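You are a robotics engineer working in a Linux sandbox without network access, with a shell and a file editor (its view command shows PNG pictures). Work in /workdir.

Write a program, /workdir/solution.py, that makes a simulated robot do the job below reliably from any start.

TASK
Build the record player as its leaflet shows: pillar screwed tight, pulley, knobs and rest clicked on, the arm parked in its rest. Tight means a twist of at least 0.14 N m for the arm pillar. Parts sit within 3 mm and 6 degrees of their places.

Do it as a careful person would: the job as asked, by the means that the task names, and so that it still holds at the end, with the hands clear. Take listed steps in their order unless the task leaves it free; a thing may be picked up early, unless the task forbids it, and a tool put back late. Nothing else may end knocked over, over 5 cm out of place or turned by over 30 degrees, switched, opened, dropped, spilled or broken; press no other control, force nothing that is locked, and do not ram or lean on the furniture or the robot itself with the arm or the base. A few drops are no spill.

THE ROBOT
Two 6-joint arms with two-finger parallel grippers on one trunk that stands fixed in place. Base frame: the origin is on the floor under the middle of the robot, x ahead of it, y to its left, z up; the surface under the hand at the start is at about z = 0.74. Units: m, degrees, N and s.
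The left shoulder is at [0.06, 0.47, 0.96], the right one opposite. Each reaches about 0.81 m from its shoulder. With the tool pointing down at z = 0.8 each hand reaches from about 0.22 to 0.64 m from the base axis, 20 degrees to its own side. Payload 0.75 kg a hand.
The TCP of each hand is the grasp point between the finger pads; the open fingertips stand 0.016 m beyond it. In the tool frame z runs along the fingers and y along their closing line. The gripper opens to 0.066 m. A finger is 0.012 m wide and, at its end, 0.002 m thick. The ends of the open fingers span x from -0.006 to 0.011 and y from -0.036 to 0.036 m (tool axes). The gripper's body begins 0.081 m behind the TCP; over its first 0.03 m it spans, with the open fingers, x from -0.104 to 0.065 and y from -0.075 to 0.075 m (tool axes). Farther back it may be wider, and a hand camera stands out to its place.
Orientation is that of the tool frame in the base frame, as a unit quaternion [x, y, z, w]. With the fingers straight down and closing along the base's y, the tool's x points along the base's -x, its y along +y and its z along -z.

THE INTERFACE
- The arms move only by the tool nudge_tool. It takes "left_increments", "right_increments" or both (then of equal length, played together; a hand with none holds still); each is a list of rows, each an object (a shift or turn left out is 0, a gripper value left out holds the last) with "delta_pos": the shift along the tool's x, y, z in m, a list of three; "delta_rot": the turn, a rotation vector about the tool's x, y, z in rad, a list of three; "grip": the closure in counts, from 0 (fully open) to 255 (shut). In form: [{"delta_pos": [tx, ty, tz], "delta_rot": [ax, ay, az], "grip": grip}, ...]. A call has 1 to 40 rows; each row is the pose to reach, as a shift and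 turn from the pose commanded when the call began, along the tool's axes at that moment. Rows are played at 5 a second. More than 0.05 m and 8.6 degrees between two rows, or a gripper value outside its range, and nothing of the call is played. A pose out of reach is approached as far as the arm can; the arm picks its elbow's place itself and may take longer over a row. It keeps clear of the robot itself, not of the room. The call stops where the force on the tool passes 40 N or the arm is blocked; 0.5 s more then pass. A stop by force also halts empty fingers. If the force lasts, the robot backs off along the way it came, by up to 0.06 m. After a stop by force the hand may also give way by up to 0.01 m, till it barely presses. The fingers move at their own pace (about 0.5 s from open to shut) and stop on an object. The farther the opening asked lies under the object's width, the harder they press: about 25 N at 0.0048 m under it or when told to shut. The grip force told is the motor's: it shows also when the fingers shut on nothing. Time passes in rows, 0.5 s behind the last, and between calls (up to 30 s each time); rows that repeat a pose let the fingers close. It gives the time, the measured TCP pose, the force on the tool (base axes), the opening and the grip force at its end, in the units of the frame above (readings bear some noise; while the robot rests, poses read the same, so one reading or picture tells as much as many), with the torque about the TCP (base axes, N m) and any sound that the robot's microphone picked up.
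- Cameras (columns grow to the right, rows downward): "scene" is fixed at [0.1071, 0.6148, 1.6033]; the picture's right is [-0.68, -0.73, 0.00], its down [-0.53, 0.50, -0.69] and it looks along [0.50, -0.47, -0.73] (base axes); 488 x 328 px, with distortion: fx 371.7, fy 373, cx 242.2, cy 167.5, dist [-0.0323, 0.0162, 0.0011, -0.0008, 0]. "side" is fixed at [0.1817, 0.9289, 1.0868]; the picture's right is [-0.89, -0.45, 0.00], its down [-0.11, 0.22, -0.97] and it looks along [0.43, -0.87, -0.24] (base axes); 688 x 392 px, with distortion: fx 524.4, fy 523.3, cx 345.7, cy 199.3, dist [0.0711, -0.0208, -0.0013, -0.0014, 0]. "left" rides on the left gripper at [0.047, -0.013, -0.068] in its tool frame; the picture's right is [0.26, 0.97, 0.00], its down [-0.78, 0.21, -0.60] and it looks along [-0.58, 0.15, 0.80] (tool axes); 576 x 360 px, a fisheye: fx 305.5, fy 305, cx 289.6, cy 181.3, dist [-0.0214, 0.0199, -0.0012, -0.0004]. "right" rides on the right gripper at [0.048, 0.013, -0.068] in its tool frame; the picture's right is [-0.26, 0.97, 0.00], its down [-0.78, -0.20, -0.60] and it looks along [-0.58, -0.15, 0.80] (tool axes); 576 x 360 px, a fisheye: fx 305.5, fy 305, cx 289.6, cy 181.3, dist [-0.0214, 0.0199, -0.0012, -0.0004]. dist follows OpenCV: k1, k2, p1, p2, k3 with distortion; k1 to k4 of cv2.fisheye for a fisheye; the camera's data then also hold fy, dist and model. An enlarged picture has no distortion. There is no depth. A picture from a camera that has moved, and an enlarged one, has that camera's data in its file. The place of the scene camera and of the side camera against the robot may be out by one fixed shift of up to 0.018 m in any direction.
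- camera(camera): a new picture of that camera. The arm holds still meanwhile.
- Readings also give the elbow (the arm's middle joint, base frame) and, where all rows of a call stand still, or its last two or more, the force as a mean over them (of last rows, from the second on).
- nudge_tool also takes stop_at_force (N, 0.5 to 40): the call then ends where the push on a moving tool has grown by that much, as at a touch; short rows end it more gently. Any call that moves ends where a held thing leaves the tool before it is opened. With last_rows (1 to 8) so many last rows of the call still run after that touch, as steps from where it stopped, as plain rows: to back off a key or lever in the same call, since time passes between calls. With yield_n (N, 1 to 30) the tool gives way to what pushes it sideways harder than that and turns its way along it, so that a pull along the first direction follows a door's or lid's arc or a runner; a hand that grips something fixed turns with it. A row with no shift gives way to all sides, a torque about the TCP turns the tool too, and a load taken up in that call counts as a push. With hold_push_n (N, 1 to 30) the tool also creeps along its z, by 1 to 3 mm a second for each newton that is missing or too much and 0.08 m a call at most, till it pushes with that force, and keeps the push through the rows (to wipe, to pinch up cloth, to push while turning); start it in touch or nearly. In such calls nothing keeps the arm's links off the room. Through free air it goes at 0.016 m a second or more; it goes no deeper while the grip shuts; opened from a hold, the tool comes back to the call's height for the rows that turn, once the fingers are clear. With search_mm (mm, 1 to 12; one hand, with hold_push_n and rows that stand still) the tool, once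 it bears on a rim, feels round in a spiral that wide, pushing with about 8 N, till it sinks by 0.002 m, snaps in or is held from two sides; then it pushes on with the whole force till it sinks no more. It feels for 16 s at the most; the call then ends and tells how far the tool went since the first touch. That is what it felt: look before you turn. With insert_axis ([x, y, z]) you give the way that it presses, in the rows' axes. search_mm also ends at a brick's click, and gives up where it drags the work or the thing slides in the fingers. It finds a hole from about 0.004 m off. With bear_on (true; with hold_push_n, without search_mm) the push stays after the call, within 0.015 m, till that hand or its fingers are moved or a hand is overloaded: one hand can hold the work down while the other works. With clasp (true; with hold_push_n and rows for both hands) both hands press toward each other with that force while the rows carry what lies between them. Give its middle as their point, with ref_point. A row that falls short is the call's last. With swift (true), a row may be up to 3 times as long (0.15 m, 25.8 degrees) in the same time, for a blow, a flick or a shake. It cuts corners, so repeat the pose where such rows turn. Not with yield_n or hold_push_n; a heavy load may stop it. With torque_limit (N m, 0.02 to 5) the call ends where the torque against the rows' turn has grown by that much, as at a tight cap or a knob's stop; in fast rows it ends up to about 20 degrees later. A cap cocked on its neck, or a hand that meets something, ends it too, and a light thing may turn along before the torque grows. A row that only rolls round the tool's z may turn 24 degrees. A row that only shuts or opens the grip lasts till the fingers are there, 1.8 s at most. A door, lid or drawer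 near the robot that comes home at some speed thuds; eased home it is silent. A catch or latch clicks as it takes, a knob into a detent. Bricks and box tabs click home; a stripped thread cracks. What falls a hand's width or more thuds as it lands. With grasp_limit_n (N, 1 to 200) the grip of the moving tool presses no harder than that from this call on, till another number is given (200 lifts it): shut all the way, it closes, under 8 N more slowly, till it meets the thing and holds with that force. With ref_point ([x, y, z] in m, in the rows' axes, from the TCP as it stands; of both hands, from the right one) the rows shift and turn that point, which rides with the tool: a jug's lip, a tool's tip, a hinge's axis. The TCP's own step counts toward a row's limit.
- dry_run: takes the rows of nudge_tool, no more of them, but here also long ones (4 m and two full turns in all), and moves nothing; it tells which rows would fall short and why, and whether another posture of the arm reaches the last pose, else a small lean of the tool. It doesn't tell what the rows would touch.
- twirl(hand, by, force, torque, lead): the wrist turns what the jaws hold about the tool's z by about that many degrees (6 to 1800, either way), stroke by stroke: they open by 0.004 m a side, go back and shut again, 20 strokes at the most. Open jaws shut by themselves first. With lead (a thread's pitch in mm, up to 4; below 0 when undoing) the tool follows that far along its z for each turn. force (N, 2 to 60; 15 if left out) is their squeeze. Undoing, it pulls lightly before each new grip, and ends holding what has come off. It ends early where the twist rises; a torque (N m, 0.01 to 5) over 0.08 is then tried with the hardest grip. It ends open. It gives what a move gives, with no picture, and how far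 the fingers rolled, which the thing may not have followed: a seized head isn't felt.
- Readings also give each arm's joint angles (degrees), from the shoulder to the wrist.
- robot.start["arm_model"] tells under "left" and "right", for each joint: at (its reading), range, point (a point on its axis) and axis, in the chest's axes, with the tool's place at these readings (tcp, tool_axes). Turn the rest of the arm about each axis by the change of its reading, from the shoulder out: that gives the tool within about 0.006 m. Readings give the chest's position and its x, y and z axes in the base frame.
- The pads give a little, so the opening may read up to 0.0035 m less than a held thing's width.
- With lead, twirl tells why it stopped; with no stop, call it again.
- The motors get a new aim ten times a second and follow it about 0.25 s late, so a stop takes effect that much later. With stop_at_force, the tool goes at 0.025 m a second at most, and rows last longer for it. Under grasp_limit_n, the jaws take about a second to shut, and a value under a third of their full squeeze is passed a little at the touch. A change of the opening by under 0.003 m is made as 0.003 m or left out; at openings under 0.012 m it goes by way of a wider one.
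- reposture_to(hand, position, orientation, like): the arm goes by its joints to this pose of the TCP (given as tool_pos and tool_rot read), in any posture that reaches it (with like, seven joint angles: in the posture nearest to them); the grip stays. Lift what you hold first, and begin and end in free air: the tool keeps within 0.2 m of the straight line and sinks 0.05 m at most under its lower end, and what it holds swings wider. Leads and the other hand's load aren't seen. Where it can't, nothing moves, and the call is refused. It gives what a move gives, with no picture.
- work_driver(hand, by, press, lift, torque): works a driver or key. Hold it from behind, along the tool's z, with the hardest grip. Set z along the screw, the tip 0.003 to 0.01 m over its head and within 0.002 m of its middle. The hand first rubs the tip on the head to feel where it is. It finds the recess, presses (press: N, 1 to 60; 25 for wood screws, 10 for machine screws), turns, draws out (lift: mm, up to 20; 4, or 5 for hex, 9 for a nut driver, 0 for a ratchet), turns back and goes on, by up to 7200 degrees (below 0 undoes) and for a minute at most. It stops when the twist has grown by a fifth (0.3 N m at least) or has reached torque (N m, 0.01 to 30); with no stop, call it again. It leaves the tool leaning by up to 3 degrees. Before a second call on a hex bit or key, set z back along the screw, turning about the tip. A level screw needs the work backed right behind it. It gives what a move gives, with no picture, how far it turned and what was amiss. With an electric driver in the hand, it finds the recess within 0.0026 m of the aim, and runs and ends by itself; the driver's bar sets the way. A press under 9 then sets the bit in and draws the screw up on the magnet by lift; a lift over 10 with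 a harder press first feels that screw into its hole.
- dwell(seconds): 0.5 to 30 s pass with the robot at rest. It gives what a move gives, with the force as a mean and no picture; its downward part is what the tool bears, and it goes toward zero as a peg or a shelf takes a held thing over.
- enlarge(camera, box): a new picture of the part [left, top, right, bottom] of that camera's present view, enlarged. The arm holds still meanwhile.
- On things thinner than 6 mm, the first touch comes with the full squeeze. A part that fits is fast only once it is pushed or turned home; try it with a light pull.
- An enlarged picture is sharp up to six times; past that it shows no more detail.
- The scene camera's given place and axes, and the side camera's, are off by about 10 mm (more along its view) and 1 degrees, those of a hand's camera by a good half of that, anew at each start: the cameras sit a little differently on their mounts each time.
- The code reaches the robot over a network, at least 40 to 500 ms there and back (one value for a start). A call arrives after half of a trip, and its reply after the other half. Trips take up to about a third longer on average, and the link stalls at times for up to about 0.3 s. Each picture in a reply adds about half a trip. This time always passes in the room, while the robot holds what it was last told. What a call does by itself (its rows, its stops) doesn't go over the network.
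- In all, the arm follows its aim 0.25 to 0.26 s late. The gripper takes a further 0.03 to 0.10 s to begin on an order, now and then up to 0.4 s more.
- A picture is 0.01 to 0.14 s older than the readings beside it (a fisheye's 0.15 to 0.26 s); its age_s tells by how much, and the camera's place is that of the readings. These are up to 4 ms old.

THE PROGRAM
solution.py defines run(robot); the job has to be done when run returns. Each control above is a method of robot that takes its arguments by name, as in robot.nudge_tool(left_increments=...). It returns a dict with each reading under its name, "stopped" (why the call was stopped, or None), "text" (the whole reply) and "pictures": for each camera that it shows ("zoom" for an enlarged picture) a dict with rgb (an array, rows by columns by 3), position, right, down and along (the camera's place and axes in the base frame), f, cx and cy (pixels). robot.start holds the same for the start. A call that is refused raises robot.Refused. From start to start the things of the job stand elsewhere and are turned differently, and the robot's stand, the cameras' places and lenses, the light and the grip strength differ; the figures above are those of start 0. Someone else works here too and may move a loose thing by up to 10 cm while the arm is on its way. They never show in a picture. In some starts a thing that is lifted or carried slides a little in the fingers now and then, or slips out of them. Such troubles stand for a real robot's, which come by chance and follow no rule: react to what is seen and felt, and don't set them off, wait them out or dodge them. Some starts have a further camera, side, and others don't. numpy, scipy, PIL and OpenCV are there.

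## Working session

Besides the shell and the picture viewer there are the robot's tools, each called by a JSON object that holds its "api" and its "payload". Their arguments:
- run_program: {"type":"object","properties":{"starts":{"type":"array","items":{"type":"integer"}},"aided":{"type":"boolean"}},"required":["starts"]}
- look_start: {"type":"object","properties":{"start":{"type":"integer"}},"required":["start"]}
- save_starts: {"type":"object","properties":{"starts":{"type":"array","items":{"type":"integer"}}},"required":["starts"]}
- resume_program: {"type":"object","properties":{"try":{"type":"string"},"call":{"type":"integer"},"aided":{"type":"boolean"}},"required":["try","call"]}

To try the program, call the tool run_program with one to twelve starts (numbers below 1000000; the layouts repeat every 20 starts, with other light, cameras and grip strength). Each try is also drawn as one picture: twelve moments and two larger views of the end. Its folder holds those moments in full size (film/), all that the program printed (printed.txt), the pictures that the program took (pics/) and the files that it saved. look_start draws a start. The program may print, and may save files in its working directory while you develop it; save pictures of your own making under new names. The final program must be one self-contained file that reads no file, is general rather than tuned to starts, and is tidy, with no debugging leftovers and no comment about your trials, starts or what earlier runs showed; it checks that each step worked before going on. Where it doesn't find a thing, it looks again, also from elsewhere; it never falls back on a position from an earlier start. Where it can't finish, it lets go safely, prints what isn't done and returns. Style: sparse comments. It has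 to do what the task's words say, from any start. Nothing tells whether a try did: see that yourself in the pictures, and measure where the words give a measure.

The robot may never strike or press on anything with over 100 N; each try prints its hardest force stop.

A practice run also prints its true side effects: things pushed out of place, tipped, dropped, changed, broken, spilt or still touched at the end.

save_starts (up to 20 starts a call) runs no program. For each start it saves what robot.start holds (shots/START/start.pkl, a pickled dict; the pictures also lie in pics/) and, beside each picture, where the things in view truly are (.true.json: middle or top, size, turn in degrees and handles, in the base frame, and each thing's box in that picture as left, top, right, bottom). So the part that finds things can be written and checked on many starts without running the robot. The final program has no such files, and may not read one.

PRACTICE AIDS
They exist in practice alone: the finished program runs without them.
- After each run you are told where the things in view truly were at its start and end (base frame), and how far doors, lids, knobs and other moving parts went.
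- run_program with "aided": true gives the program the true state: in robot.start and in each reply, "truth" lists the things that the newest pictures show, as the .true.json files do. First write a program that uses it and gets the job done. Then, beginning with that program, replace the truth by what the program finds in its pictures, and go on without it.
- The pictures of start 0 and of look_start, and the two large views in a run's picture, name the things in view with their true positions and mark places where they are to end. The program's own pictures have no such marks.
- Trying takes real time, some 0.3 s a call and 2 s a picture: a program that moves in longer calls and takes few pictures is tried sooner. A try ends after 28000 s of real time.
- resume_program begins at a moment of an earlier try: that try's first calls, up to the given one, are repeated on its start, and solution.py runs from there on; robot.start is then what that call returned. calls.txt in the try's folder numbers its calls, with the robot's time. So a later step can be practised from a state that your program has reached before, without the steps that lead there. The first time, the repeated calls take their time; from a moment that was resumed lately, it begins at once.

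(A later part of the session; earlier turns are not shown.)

{"api": "run_program", "payload": {"starts": [10,0,12], "aided": true}}

```text
start 10: the program crashed; ended at 277 s after 125 calls; force stops 0; side effects: none; picture: runs/011_start10/film.png
truly, at the start (base frame, m): player plinth middle [0.483, 0.015, 0.779], turned -91.0 degrees; idler wheel middle [0.445, 0.408, 0.755], turned 88.0 degrees; turntable platter middle [0.576, 0.322, 0.77], turned 21.0 degrees; tone arm middle [0.599, -0.243, 0.764], turned -68.0 degrees; balance weight middle [0.545, -0.335, 0.762], turned -91.0 degrees; pickup head middle [0.411, -0.214, 0.759], turned -78.0 degrees; motor pulley middle [0.606, 0.085, 0.757], turned 34.0 degrees; arm pillar middle [0.463, -0.333, 0.766], turned 68.0 degrees; arm rest middle [0.368, -0.33, 0.757], turned -71.0 degrees; control knob middle [0.405, 0.351, 0.758], turned 163.0 degrees; control knob middle [0.444, 0.169, 0.758], turned 48.0 degrees; green work board middle [0.518, 0.015, 0.754], turned -91.0 degrees
truly, at the end (base frame, m): player plinth middle [0.422, -0.034, 0.779], turned -68.0 degrees; idler wheel middle [0.443, 0.406, 0.755], turned 89.0 degrees; turntable platter middle [0.574, 0.32, 0.77], turned 21.0 degrees; tone arm middle [0.597, -0.245, 0.764], turned -68.0 degrees; balance weight middle [0.544, -0.336, 0.762], turned -91.0 degrees; pickup head middle [0.41, -0.217, 0.759], turned -78.0 degrees; motor pulley middle [0.605, 0.083, 0.757], turned 34.0 degrees; arm pillar middle [0.498, -0.085, 0.813], turned 25.0 degrees; arm rest middle [0.367, -0.332, 0.757], turned -113.0 degrees; control knob middle [0.404, 0.349, 0.758], turned 163.0 degrees; control knob middle [0.442, 0.167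, 0.758], turned 48.0 degrees; green work board middle [0.517, 0.013, 0.754], turned -90.0 degrees
Traceback (most recent call last):
  File "solution.py", line 17, in run
    t=j.find(part); a,seat=j.fetch(t,part.seats[0],j.alts(t)); j.hover(a,t,seat); checkpoint(j,'hover')
                           ~~~~~~~^^^^^^^^^^^^^^^^^^^^^^^^^^^
  File "<string>", line 89, in fetch
  File "<string>", line 82, in plan
AssertionError

start 0: the program ran to its end; ended at 561 s after 334 calls; force stops 0; side effects: none; picture: runs/011_start0/film.png
truly, at the start (base frame, m): player plinth middle [0.576, 0.053, 0.779], turned -174.0 degrees; idler wheel middle [0.507, 0.289, 0.755], turned 61.0 degrees; turntable platter middle [0.64, 0.3, 0.77], turned -90.0 degrees; tone arm middle [0.643, -0.248, 0.764], turned 100.0 degrees; balance weight middle [0.615, -0.31, 0.762], turned -90.0 degrees; pickup head middle [0.421, -0.281, 0.759], turned -164.0 degrees; motor pulley middle [0.452, 0.328, 0.757], turned 115.0 degrees; arm pillar middle [0.665, -0.347, 0.766], turned 151.0 degrees; arm rest middle [0.643, -0.398, 0.755], turned -90.0 degrees; control knob middle [0.462, 0.385, 0.758], turned -155.0 degrees; control knob middle [0.503, 0.463, 0.758], turned 14.0 degrees; green work board middle [0.585, 0.04, 0.754], turned -90.0 degrees
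truly, at the end (base frame, m): player plinth middle [0.338, 0.003, 0.775], turned 172.0 degrees; idler wheel middle [0.401, -0.052, 0.799], turned 126.0 degrees; turntable platter middle [0.375, -0.007, 0.812], turned -144.0 degrees; tone arm middle [0.642, -0.249, 0.764], turned 100.0 degrees; balance weight middle [0.614, -0.31, 0.762], turned -90.0 degrees; pickup head middle [0.42, -0.281, 0.759], turned -164.0 degrees; motor pulley middle [0.405, -0.027, 0.801], turned 60.0 degrees; arm pillar middle [0.664, -0.347, 0.766], turned 151.0 degrees; arm rest middle [0.642, -0.399, 0.754], turned -90.0 degrees; control knob middle [0.452, 0.059, 0.807], turned -178.0 degrees; control knob middle [0.317, 0.083, 0.795], turned -50.0 degrees; green work board middle [0.584, 0.04, 0.754], turned -90.0 degrees

start 12: the program ran to its end; ended at 598 s after 347 calls; force stops 0; side effects: none; picture: runs/011_start12/film.png
truly, at the start (base frame, m): player plinth middle [0.672, -0.128, 0.777], turned -5.0 degrees; idler wheel middle [0.415, 0.375, 0.753], turned 46.0 degrees; turntable platter middle [0.623, 0.193, 0.77], turned -96.0 degrees; tone arm middle [0.603, -0.298, 0.76], turned 73.0 degrees; balance weight middle [0.539, -0.412, 0.762], turned -96.0 degrees; pickup head middle [0.413, -0.283, 0.759], turned 64.0 degrees; motor pulley middle [0.521, 0.336, 0.757], turned 74.0 degrees; arm pillar middle [0.637, -0.407, 0.766], turned -28.0 degrees; arm rest middle [0.581, -0.46, 0.757], turned -41.0 degrees; control knob middle [0.435, 0.173, 0.758], turned -101.0 degrees; control knob middle [0.443, 0.299, 0.758], turned 179.0 degrees; green work board middle [0.543, -0.061, 0.754], turned -96.0 degrees
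truly, at the end (base frame, m): player plinth middle [0.608, -0.132, 0.778], turned -7.0 degrees; idler wheel middle [0.41, 0.377, 0.753], turned 49.0 degrees; turntable platter middle [0.619, 0.195, 0.77], turned -96.0 degrees; tone arm middle [0.598, -0.296, 0.76], turned 73.0 degrees; balance weight middle [0.534, -0.409, 0.762], turned -96.0 degrees; pickup head middle [0.408, -0.281, 0.759], turned 64.0 degrees; motor pulley middle [0.517, 0.338, 0.757], turned 74.0 degrees; arm pillar middle [0.632, -0.405, 0.766], turned -29.0 degrees; arm rest middle [0.576, -0.458, 0.757], turned -85.0 degrees; control knob middle [0.43, 0.176, 0.758], turned -101.0 degrees; control knob middle [0.439, 0.302, 0.758], turned 179.0 degrees; green work board middle [0.539, -0.058, 0.754], turned -96.0 degrees
```

```bash
cd /workdir; for s in 10; do sed -n '16,$p' runs/011_start$s/log.txt | cut -c1-330; done
```

```text
== CK cal call 28 t 81 cpu 11
drag left 0.33 tilt 8 along 177
   0 None [-0.1 -0.1 -0.1] [12.2 -1.3  1.4] 0.0168
   1 None [-0.3 -0.2 -0.1] [10.5  0.2 -3. ] 0.0168
   2 None [-0.5 -0.2 -0.1] [12.9  0.8  0.6] 0.0168
   3 None [-0.8 -0.3 -0. ] [14.9  0.9  0.1] 0.0168
   4 None [-1.9 -0.8 -0.1] [11.   4.  -0.6] 0.0168
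   5 None [-2.5 -1.2 -0.1] [14.   2.7 -0.3] 0.0168
   6 None [-3.6 -1.5 -0.2] [10.4  5.6 -1.1] 0.0168
   7 None [-3.8 -1.6 -0.1] [14.6  1.3  0.8] 0.0168
   8 None [-4.4 -1.8  0. ] [12.6  1.8 -0.9] 0.0168
   9 None [-4.8 -1.9  0. ] [14.   0.4 -0.1] 0.0168
   10 None [-5.3 -2.  -0.2] [11.8  2.3  0.7] 0.0168
   11 None [-5.6 -2.1 -0.1] [16.   1.3 -0.2] 0.0168
   12 None [-5.7 -2.1  0.1] [14.5  1.3  0.2] 0.0168
   13 None [-5.8 -2.1  0.1] [14.3  1.4 -1.3] 0.0168
replinth 0.68 [ 0.1  0.1 -1.3] [ 0.2  0.6 -0.6] [0.478, 0.013, 0.779] -89.0 0 [0.75, 0.809] tilt 0.2 0
drag left 0.02 tilt 8 along 176
   0 None [-0.3 -0.3 -0. ] [9.4 1.  0.9] 0.0168
   1 None [-0.5 -0.3 -0. ] [ 8.2  2.7 -2.2] 0.0168
   2 None [-0.5 -0.1  0.2] [12.3  0.   0.5] 0.0168
   3 None [-0.8 -0.3  0.2] [12.2  2.5 -1.2] 0.0168
   4 None [-11.2  -7.7  -0.5] [ 6.9  5.4 -3.1] 0.0172
   5 None [-18.6 -14.2  -0.6] [ 7.8  4.7 -2.5] 0.0168
   6 None [-39.4 -29.6  -0.9] [ 5.4  4.9 -0.5] 0.0165
   7 None [-39.6 -29.9  -1. ] [9.1 5.5 0.2] 0.0165
   8 None [-40.5 -30.5  -0.9] [ 9.5  4.7 -2.5] 0.0165
   9 None [-66.  -48.5  -1. ] [-0.1  6.6 -6.5] 0.0168
replinth 0.17 [-8.6 15.2 29.1] [-1.9  9.1 17.2] [0.422, -0.034, 0.779] -68.0 0 [0.75, 0.809] tilt 10.5 1
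== CK dragged call 73 t 151 cpu 12
locate pillar met 0.71 [ 3.5 -6.9  3. ] [-1.3 -0.3  0. ] [2, 3]
plan pillar right goal cost 0.00 0.90 0.00 tilt 1 10 [ 19.  31. 100.  -2.  50.  -3.] [ 36.  60.  34.  10.  89. 139.] 0.1s
pregrasp met 0.78 [-0.4  0.1 -1. ] [ 0.7 -0.3 -0. ] 4
at grasp None [0.3 0.1 0.2] [0.  0.  0.3]
width 0.0208 0.0208 0.0221 32.4 [ 1.3  0.3 -0. ] [0.1 0.4 0.3]
held met 0.72 [-0.2  0.5 -0.7] [ 1.2 -0.8 -0. ] mid [ 2.3 -0.7 20.7] w 0.0208 5
held met 0.73 [ 0.1  0.1 -0.5] [-0.   0.1 -0. ] mid [ 2.5 -0.5 21.3] w 0.0205 6
plinth met 0.21 [-0.6  0.3  1.3] [-0.5 -0.9  0.7] [ 0.3 -0.1  0.3] [7, 8]
== CK hover call 97 t 191 cpu 12
hover rel [ 1.3  1.3 12.4] [ 0.7 -0.1 -0.1] F [-1.3 -0.5  0.2] w 0.0205 call 106
  in rel [-0.4 -1.1 10.3] [ 0.2 -0.  -0. ] F [-3.9 -3.3 -0.2] w 0.0205 call 107
  stir rel [-2.7 -4.9  3.2] [-0.9  0.2  0.3] F [ 0.4  0.3 -0.1] w 0.0205 call 108
  push 4  rel [-5.2 -8.2 -2.3] [-1.2  0.2  0.4] F [0.3 0.2 1.4] w 0.0205 call 109
  push 4  rel [-5.2 -8.2 -2.3] [-1.2  0.3  0.4] F [3.8 1.3 9. ] w 0.0205 call 110
== CK on stud call 111 t 210 cpu 12
    fingers rolled: 0.0 | strokes: 0 | stopped: the grip shut on nothing
twirled rel [ 1.4 -7.5  6.1] [  0.6   5.2 179.7] F [-2.1 -0.6 -0.5] w 0.0 call 112
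    fingers rolled: 0.0 | strokes: 0 | stopped: the jaws are shut, and hold nothing
twirled rel [ 1.3 -7.4  6.2] [  0.7   5.1 179.7] F [-1.9 -1.1 -0.1] w 0.0 call 113
    fingers rolled: 0.0 | strokes: 0 | stopped: the jaws are shut, and hold nothing
twirled rel [ 1.2 -7.3  6.2] [  0.7   5.1 179.7] F [-1.6 -1.1  0.5] w 0.0 call 114
    right joints allow a turn about the tool's z of: [210.0, -130.0]
locate pillar met 0.26 [  3.9  -7.  -12.7] [ 0.4 -0.9  0. ] [9, 10]
SEAT pillar [72.8 47.1 -7. ] [-7.5 -7.9 -7. ] tilt 4.2 [{'name': 'arm pillar', 'centre': [0.498, -0.085, 0.813], 'size': [0.027, 0.027, 0.032], 'yaw': 25.0, 'tilt': 23, 'foot_top_z': [0.791, 0.835]}]
== CK done call 121 t 265 cpu 13
locate arm rest met 0.41 [17.1  2.1 13. ] [  4.4 -84.9   6.3] [11, 12]
```

```bash
cd /workdir; sed -n '17,$p' runs/011_start0/log.txt | grep -v '^   [0-9]' | cut -c1-170 | grep -v "pregrasp\|at grasp\|^width\|joints allow" | head -120; grep '^   [0-9]' runs/011_start0/log.txt | head -40 | cut -c1-90; grep "drag\|replinth" runs/011_start12/log.txt | cut -c1-170 | head -12
```

```text
drag left 0.93 tilt 38 along 24
replinth 0.76 [-4.3  8.   0.3] [-0.4 -0.6 -1.1] [0.509, 0.057, 0.779] -170.0 0 [0.75, 0.809] tilt 0.4 0
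drag left 0.15 tilt 23 along 2
replinth 0.75 [-1.3 -6.1  0.8] [-1.   0.2 -9.1] [0.431, 0.043, 0.777] -179.0 2 [0.744, 0.81] tilt 2.0 1
drag left 0.03 tilt 8 along 177
replinth 0.77 [-0.1 -2.3 -1.5] [ 0.1  1.3 -2.5] [0.367, 0.018, 0.775] 176.0 3 [0.739, 0.811] tilt 3.2 2
drag left 0.03 tilt 3 along 176
replinth 0.76 [-0.5 -0.2 -0.1] [-0.7  0.1 -1.2] [0.338, 0.003, 0.775] 173.0 3 [0.739, 0.811] tilt 3.2 3
== CK dragged call 111 t 212 cpu 12
locate pulley met 0.76 [-5.1 -2.5  4.1] [-1.1 -0.1  0. ] [4, 5]
plan pulley left goal cost 0.25 0.23 0.00 tilt 8 10 [-23.  29. 110.  10.  35. -24.] [-57.  57.  44.   7.  70.  -7.] 0.1s
held met 0.85 [ 0.3 -0.4 -0.1] [-0.8  0.4  0. ] mid [ 4.1  0.3 14.1] w 0.0125 7
held met 0.86 [ 0.  -0.1 -0.2] [ 0.1 -0.  -0. ] mid [ 4.   0.3 14.3] w 0.0125 8
plinth met 0.73 [1.8 0.1 0.1] [-1.8 -0.5  0.1] [ 0.  -0.1 -0.2] [9, 10]
== CK hover call 131 t 245 cpu 13
hover rel [ 0.4  0.3 14. ] [-0.5 -0.2  0. ] F [-1.8  4.4 -0.4] w 0.0122 call 140
  in rel [-0.3  1.7  8.9] [0.2 0.3 0. ] F [-0.3  0.2 11.1] w 0.0122 call 141
  stir rel [0.6 0.  1.7] [0.3 0.2 0.1] F [ 1.8 -2.8  3.7] w 0.0122 call 142
  push 5  rel [ 0.5 -0.1  1.3] [ 0.7  0.6 -0. ] F [ 0.4  0.9 14.1] w 0.0122 call 143
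  push 5  rel [ 0.5 -0.   1.3] [ 0.7  0.6 -0. ] F [-1.5  0.6 12.6] w 0.0122 call 144
  push 8  rel [ 0.4 -0.   1.3] [1.  1.1 0.1] F [-1.5  1.7 13.6] w 0.0122 call 145
  push 12 heard: snap rel [ 0.6 -0.2 -0.1] [1.4 1.2 0. ] F [-0.6 -0.8 17.5] w 0.0122 call 146
locate pulley met 0.80 [0.1 0.2 1.2] [ 1.7 -0.4 -0. ] [11, 12]
SEAT pulley [-71.   20.4   3.3] [ 0.  -0.4  1.3] tilt 0.6 [{'name': 'motor pulley', 'centre': [0.405, -0.026, 0.801], 'size': [0.014, 0.014, 0.014], 'yaw': 60.0, 'tilt': 
== CK done call 154 t 279 cpu 13
locate idler wheel met 0.64 [-1.1 -6.1  4.9] [-0.8 -1.8  0. ] [13, 14]
plan idler wheel left goal cost 0.64 0.65 0.00 tilt 13 17 [-19.  45.  78.  -9.  64. 120.] [-58.  56.  49.   3.  60.   9.] 0.1s
held met 0.88 [ 0.1 -0.5 -0.8] [-0.1 -0.2  0. ] mid [ 4.1  0.3 14.4] w 0.0348 16
held met 0.88 [0. 0. 0.] [ 0.  -0.1 -0. ] mid [ 4.1  0.4 14.4] w 0.0348 17
plinth met 0.75 [ 1.1 -0.2 -0. ] [-0.8  0.5 -0.2] [-0.3  0.3  0.4] [18, 19]
== CK hover call 179 t 320 cpu 14
hover rel [-0.2  0.2 16.4] [ 0.1 -0.2  0.2] F [ 2.6 -3.2 -0.2] w 0.0348 call 186
  in rel [-0.3  0.2 15.3] [ 0.2  0.1 -0. ] F [-1.7  2.3  8.1] w 0.0348 call 187
  stir rel [ 1.2 -1.1  6.8] [-0.6 -0.3 -0.2] F [-1.3  1.1  0.1] w 0.0348 call 188
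  push 5  rel [ 1.6 -1.   3.3] [-0.6 -0.3 -0.4] F [ 0.8 -0.3  3.2] w 0.0348 call 189
  push 5  rel [ 1.3 -1.2  2.1] [-0.6 -0.3 -0.4] F [-0.9  1.2  6.7] w 0.0348 call 190
  push 5  rel [ 1.3 -1.2  2.1] [-0.6 -0.3 -0.4] F [-1.9  1.9  8.3] w 0.0348 call 191
  push 8  rel [ 1.1 -1.1  2. ] [-0.4 -0.2 -0.5] F [ 1.1 -1.2 14.5] w 0.0348 call 192
  push 12  rel [ 1. -1.  2.] [-0.4 -0.1 -0.6] F [-3.1  2.8 14. ] w 0.0348 call 193
  push 16  rel [ 1.  -1.2  1.7] [-0.2 -0.1 -0.5] F [-0.8  1.1 19.9] w 0.0348 call 194
locate idler wheel met 0.67 [-0.2 -0.1  0.4] [-0.6  0.2  0. ] [20, 21]
SEAT idler wheel [-70.3  46.2   4.2] [ 0.7 -0.4  2.2] tilt 0.4 [{'name': 'idler wheel', 'centre': [0.402, -0.052, 0.799], 'size': [0.036, 0.035, 0.011], 'yaw': 126.0, 'ti
== CK done call 202 t 356 cpu 15
locate knob met 0.81 [-2.5  5.1  5.3] [-0.3  0.6 -0. ] [22, 23]
plan knob left goal cost 0.00 0.00 0.00 tilt 1 3 [-14.  31. 104.   5.  46.   4.] [-48.  53.  52.   6.  74.   3.] 0.1s
held met 0.87 [-1.1  0.   0.1] [-0.  -0.3  0. ] mid [ 3.6  0.5 12.8] w 0.0211 25
held met 0.84 [-0.   0.  -0.1] [-0.1  0.   0. ] mid [ 3.6  0.5 12.9] w 0.0211 26
plinth met 0.72 [-0.4  0.6 -0.3] [ 0.5 -0.5  0.9] [ 0.3 -0.4 -0. ] [27, 28]
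== CK hover call 224 t 390 cpu 15
hover rel [ 0.1 -0.2 13.6] [ 0.1 -0.   0. ] F [-1.   1.2 -0.4] w 0.0211 call 229
  in rel [-2.1  1.1 11.6] [0.2 0.8 0. ] F [-2.9  2.8  8. ] w 0.0211 call 230
  stir rel [-2.   1.  11.5] [0.  0.5 0.1] F [ 1.9 -0.5 11. ] w 0.0211 call 231
  push 5  rel [-2.3  1.3 11.4] [0.  0.6 0.1] F [-3.4  2.8 10.6] w 0.0211 call 232
  push 5  rel [-2.4  1.4 11.4] [0.  0.6 0.1] F [-4.6  5.  12.5] w 0.0211 call 233
  push 8  rel [-3.5  2.2 10.7] [0.2 0.9 0.1] F [-0.8  0.5 13.2] w 0.0211 call 234
  push 12  rel [-4.9  3.3  8.5] [0.4 1.2 0.1] F [-1.4  0.7 14.2] w 0.0211 call 235
  push 12  rel [-5.   4.6  5. ] [0.5 1.1 0.3] F [-0.8  0.6 13.5] w 0.0211 call 236
  push 12  rel [-4.9  4.7  4.6] [0.5 1.  0.4] F [-1.4  1.9 16.4] w 0.0211 call 237
  push 16  rel [-5.1  4.8  4.6] [0.5 1.  0.6] F [-7.3  7.2 22.2] w 0.0211 call 238
locate knob met 0.20 [-0.6 -0.9 -4.8] [-2.5  2.   0. ] [29, 30]
SEAT knob [-109.8  -72.3   -0.1] [-5.   3.5 -0.1] tilt 2.6 [{'name': 'control knob', 'centre': [0.455, 0.06, 0.808], 'size': [0.022, 0.022, 0.017], 'yaw': -177.0, 'tilt':
== CK done call 246 t 424 cpu 16
locate knob met 0.87 [ 3.6 -4.8  5.6] [ 0.2 -0.5 -0. ] [31, 32]
plan knob left goal cost 0.00 0.00 0.00 tilt 1 3 [-3. 36. 95.  5. 50. -4.] [-58.  34.  90.   7.  55.   7.] 0.1s
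held met 0.85 [ 0.1 -2.8  1.8] [-0.   0.2 -0. ] mid [ 3.   0.5 12.9] w 0.0204 34
held met 0.86 [-0.  -0.3 -0.5] [-1.2 -0.1 -0. ] mid [ 2.9  0.5 13.4] w 0.0204 35
plinth met 0.68 [-0.5 -1.  -0.3] [ 0.2  1.  -0.1] [0.1 0.2 0.1] [36, 37]
== CK hover call 271 t 464 cpu 17
hover rel [-0.  -0.3 12.7] [-0.3  0.2 -0.3] F [ 0.9 -0.2 -0.7] w 0.0204 call 280
  in rel [-0.6  0.7  9.6] [0.3 0.4 0.1] F [-1.8  2.8  6.9] w 0.0204 call 281
  stir rel [ 0.4 -0.   3.5] [ 0.2 -0.   0.4] F [ 0.7 -0.2  0. ] w 0.0204 call 282
  push 5  rel [-0.   0.3  2. ] [0.3 0.1 0.4] F [-0.3  0.9  9.3] w 0.0204 call 283
  push 5  rel [-0.2  0.2  2. ] [0.4 0.3 0.4] F [-2.1  2.5 10.8] w 0.0204 call 284
  push 5 heard: snap rel [0.  0.2 0.8] [0.5 0.2 0.5] F [-0.8  2.4 13.4] w 0.0204 call 285
locate knob met 0.87 [0.2 0.4 0.8] [ 0.6 -0.4 -0. ] [38, 39]
SEAT knob [ 30.1 -75.8   1.4] [-0.  -0.   1.4] tilt 0.0 [{'name': 'control knob', 'centre': [0.455, 0.06, 0.808], 'size': [0.022, 0.022, 0.017], 'yaw': -177.0, 'tilt': 41
== CK done call 293 t 495 cpu 17
locate platter met 0.84 [4.7 5.  5.6] [0.6 0.1 0. ] [40, 41]
plan platter left goal cost 0.24 0.17 0.00 tilt 8 10 [-18.  61.  41.   5.  71.  -5.] [-58.  47.  61.   5.  64.   8.] 0.1s
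held met 0.89 [-0.2 -0.6 -0.1] [-1.2 -0.   0. ] mid [ 5.1  0.5 22.2] w 0.0372 43
held met 0.89 [-0.1  0.1  0.1] [0.  0.1 0. ] mid [ 5.2  0.5 22.1] w 0.0372 44
plinth met 0.00 [0. 0. 0.] [-0. -0.  0.] [-0.  0.  0.] [45, 46]
== CK hover call 312 t 528 cpu 18
hover rel [-1.5  0.2 18.2] [ 0.3  0.1 -0.3] F [-0.8  2.1 -3.9] w 0.0372 call 321
  in rel [-2.6 -0.4 14.1] [ 0.1  0.5 -0. ] F [-0.2  0.2 -2.4] w 0.0372 call 322
  stir rel [ 0.7 -0.8  9.3] [-0.3 -0.1  0.4] F [-0.4  2.6 -2. ] w 0.0372 call 323
  push 5  rel [ 0.1 -1.5  5.1] [-0.6 -0.   0.4] F [ 1.3 -0.3 -0.7] w 0.037 call 324
  push 5  rel [ 0.2 -1.8  1.3] [-0.6 -0.1  0.4] F [ 1.  -1.4 -1. ] w 0.037 call 325
  push 5  rel [ 0.1 -1.4  0.1] [-0.6  0.   0.4] F [ 0.8 -2.6  0.9] w 0.037 call 326
locate platter met 0.80 [-0.2 -1.4  0.1] [-0.4  0.4 -0. ] [47, 48]
SEAT platter [-39.9   5.1   2.9] [-0.1  0.1 -0.1] tilt 0.1 [{'name': 'turntable platter', 'centre': [0.375, -0.007, 0.812], 'size': [0.151, 0.151, 0.04], 'yaw': -144.0, '
== CK done call 334 t 560 cpu 18
   0 None [-4.7  2.8  0.1] [15.2 -4.  -0.5] 0.0166
   1 None [-11.3   4.1   0. ] [15.5 -5.   0.7] 0.0166
   2 None [-18.4   5.9  -0.1] [14.7 -4.3  0.4] 0.0166
   3 None [-27.3   7.1   0.3] [15.2 -3.7 -0.3] 0.0163
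   4 None [-36.9   8.5  -0.1] [15.4 -2.5 -0.2] 0.0163
   5 None [-46.2   9.6  -0.7] [15.1 -2.1  0.9] 0.0163
   6 None [-54.8  11.4  -0.7] [14.9 -1.4 -0.4] 0.0161
   7 None [-63.2  13.6  -0.4] [13.3 -0.4  0.1] 0.0156
   8 None [-72.8  14.5  -0.7] [12.9 -2.  -0.1] 0.0156
   0 None [-2.   1.5  0.7] [10.3 -1.1  0.1] 0.0166
   1 None [-5.3  2.3  0.6] [13.  -3.2  0.2] 0.0166
   2 None [-9.   2.7  0.6] [15.5 -2.7  0. ] 0.0166
   3 None [-16.    1.3  -1.3] [13.7 -0.6  0.2] 0.0166
   4 None [-23.4  -0.3  -1.4] [13.2 -1.2  0.8] 0.0163
   5 None [-31.   -2.2  -1.3] [12.6  0.4  0.4] 0.0163
   6 None [-38.8  -4.4  -1.6] [11.1  1.3 -0.6] 0.0163
   7 None [-46.4  -6.6  -2. ] [12.4  0.   0. ] 0.0163
   8 None [-54.2  -9.2  -2.3] [12.   0.4 -0.7] 0.0163
   9 None [-64.3 -12.7  -2.6] [10.8  1.5  0.4] 0.0163
   10 None [-78.4 -20.3  -3.4] [ 8.2  1.2 -0.3] 0.0163
   0 None [-1.   0.4  0.5] [11.7 -2.1 -0.2] 0.0166
   1 None [-6.4 -0.6  1.9] [11.9 -3.2  1.8] 0.0163
   2 None [-17.9  -5.7   0.8] [ 8.5  0.  -2.2] 0.0163
   3 None [-30.4 -11.8  -0.1] [ 8.1  1.3 -2.3] 0.0163
   4 None [-42.3 -17.   -1.1] [11.8 -1.5  0.4] 0.0163
   5 None [-51.2 -20.6  -1.1] [11.  -0.8 -0.7] 0.0163
   6 None [-61.6 -25.3  -1.2] [ 9.7  0.3 -0.8] 0.0163
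   0 None [-6.  -2.5 -0.3] [ 8.7 -1.2  1.9] 0.0163
   1 None [-6.1 -2.4 -0.3] [12.1 -2.3  0.9] 0.0163
   2 None [-6.2 -2.3 -0.2] [14.2 -3.2  1. ] 0.0163
   3 None [-10.5  -4.1  -0.1] [12.9 -1.7  1.1] 0.0163
   4 None [-29.7 -16.1  -0.2] [ 9.8 -4.1  1. ] 0.0163
drag right 0.59 tilt 29 along 170
replinth 0.81 [ 2.5  3.6 -2.1] [-3.9  2.9 -0.1] [0.615, -0.131, 0.778] -9.0 1 [0.746, 0.81] tilt 0.9 0
drag right 0.07 tilt 14 along 3
replinth 0.81 [ 0.2 -0.2 -2.5] [-4.   4.2  1. ] [0.615, -0.131, 0.778] -9.0 1 [0.746, 0.81] tilt 0.9 1
drag right 0.07 tilt 14 along 3
replinth 0.79 [ 0.1  1.1 -0.6] [-2.2  1.   2.2] [0.614, -0.131, 0.778] -9.0 1 [0.746, 0.81] tilt 0.9 2
drag right 0.07 tilt 15 along 4
replinth 0.80 [-0.  -0.3 -2.1] [-3.2  3.1  0.6] [0.614, -0.131, 0.778] -9.0 1 [0.746, 0.81] tilt 0.9 3
drag right 0.07 tilt 15 along 4
replinth 0.80 [ 0.1  1.7 -2.7] [-5.1  4.3  3.6] [0.613, -0.131, 0.778] -9.0 1 [0.746, 0.81] tilt 0.9 4
drag right 0.07 tilt 15 along 4
replinth 0.81 [ 0.9  1.6 -2.1] [-2.8  3.   1.7] [0.613, -0.131, 0.778] -9.0 1 [0.746, 0.81] tilt 0.9 5
```

```bash
cd /workdir; ls; ls src dev runs; wc -l src/*.py dev/*.py; cat solution.py
```

```text
dev
mont.py
pics
runs
shots
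solution.py
src
start0
tab.py
dev:
__pycache__
base0.py
dv.py
exp.py
f1.py
f2.pkl
f2.py
f3.py
kcal.py
lab.py
m1.py
m2.py
m3.pkl
m3.py
m4.pkl
m4.py
m5.py
m6.pkl
m6.py
plm.py
plpar.pkl
plpar2.pkl
pm.py
pm_arm.pkl
pm_arm2.pkl
pm_head.pkl
pm_idler.pkl
pm_knob.pkl
pm_pillar.pkl
pm_platter.pkl
pm_pulley.pkl
pm_rest.pkl
pm_weight.pkl
s1.py
s2.py
s3.py
s4.py
s5.py
s6.py
s7.py
s8.py
t1.py
top.py
tx.py

runs:
002_start0
003_start0
004_start18
004_start2
004_start6
005_start11
005_start16
005_start18
005_start7
006_start0
006_start29
006_start6
006_start8
006_start9
007_start20
007_start21
007_start22
007_start23
007_start24
007_start25
007_start26
007_start27
007_start28
007_start32
008_start10
008_start16
009_start16
009_start36
010_start0
010_start10
010_start12
011_start0
011_start10
011_start12

src:
a_geom.py
b_vision.py
c_shapes.py
d_arm.py
e_room.py
f_calib.py
g_parts.py
   80 src/a_geom.py
  247 src/b_vision.py
  159 src/c_shapes.py
  208 src/d_arm.py
   77 src/e_room.py
   61 src/f_calib.py
   38 src/g_parts.py
  116 dev/base0.py
   76 dev/dv.py
  182 dev/exp.py
   19 dev/f1.py
   47 dev/f2.py
   16 dev/f3.py
   25 dev/kcal.py
   58 dev/lab.py
   10 dev/m1.py
   15 dev/m2.py
   10 dev/m3.py
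   19 dev/m4.py
   30 dev/m5.py
   24 dev/m6.py
   14 dev/plm.py
   83 dev/pm.py
    7 dev/s1.py
   10 dev/s2.py
   11 dev/s3.py
    5 dev/s4.py
   24 dev/s5.py
    9 dev/s6.py
    9 dev/s7.py
   16 dev/s8.py
   12 dev/t1.py
   22 dev/top.py
    8 dev/tx.py
 1747 total
exec(open('/workdir/dev/exp.py').read())
def run(robot):
    robot=Spy(robot); j=Job(robot); j.calibrate(); checkpoint(j,'cal')
    n=start_no()
    j.drag(np.array({10:(0.44,-0.02),30:(0.44,-0.02),0:(0.345,0.0),12:(0.55,-0.08)}[n])); checkpoint(j,'dragged')
    if n==12: return
    if n in(30,0):
        for part,k in((PULLEY,0),(IDLER,0),(KNOB,0),(KNOB,1),(PLATTER,0)):
            t=j.find(part); a,seat=j.fetch(t,part.seats[k]); j.hover(a,t,seat); checkpoint(j,'hover')
            j.insert(a,t,seat); j.release(a,t); j.check(a,t,seat); checkpoint(j,'done')
        return
    t=j.find(PILLAR); a,seat=j.fetch(t,PILLAR.seats[0]); j.hover(a,t,seat); checkpoint(j,'hover'); j.insert(a,t,seat,(4,)); checkpoint(j,'on stud')
    for i in range(3):
        r=a.call('twirl',hand=a.side,by=720,lead=1.5,torque=0.2); j.said(); a.command=a.read(); j.where(a,seat,'twirled')
    j.release(a,t); j.check(a,t,seat); checkpoint(j,'done')
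    for part in(REST,TONE_ARM,WEIGHT,HEAD):
        t=j.find(part); a,seat=j.fetch(t,part.seats[0],j.alts(t)); j.hover(a,t,seat); checkpoint(j,'hover')
        j.insert(a,t,seat); j.release(a,t); j.check(a,t,seat); checkpoint(j,'done')
```

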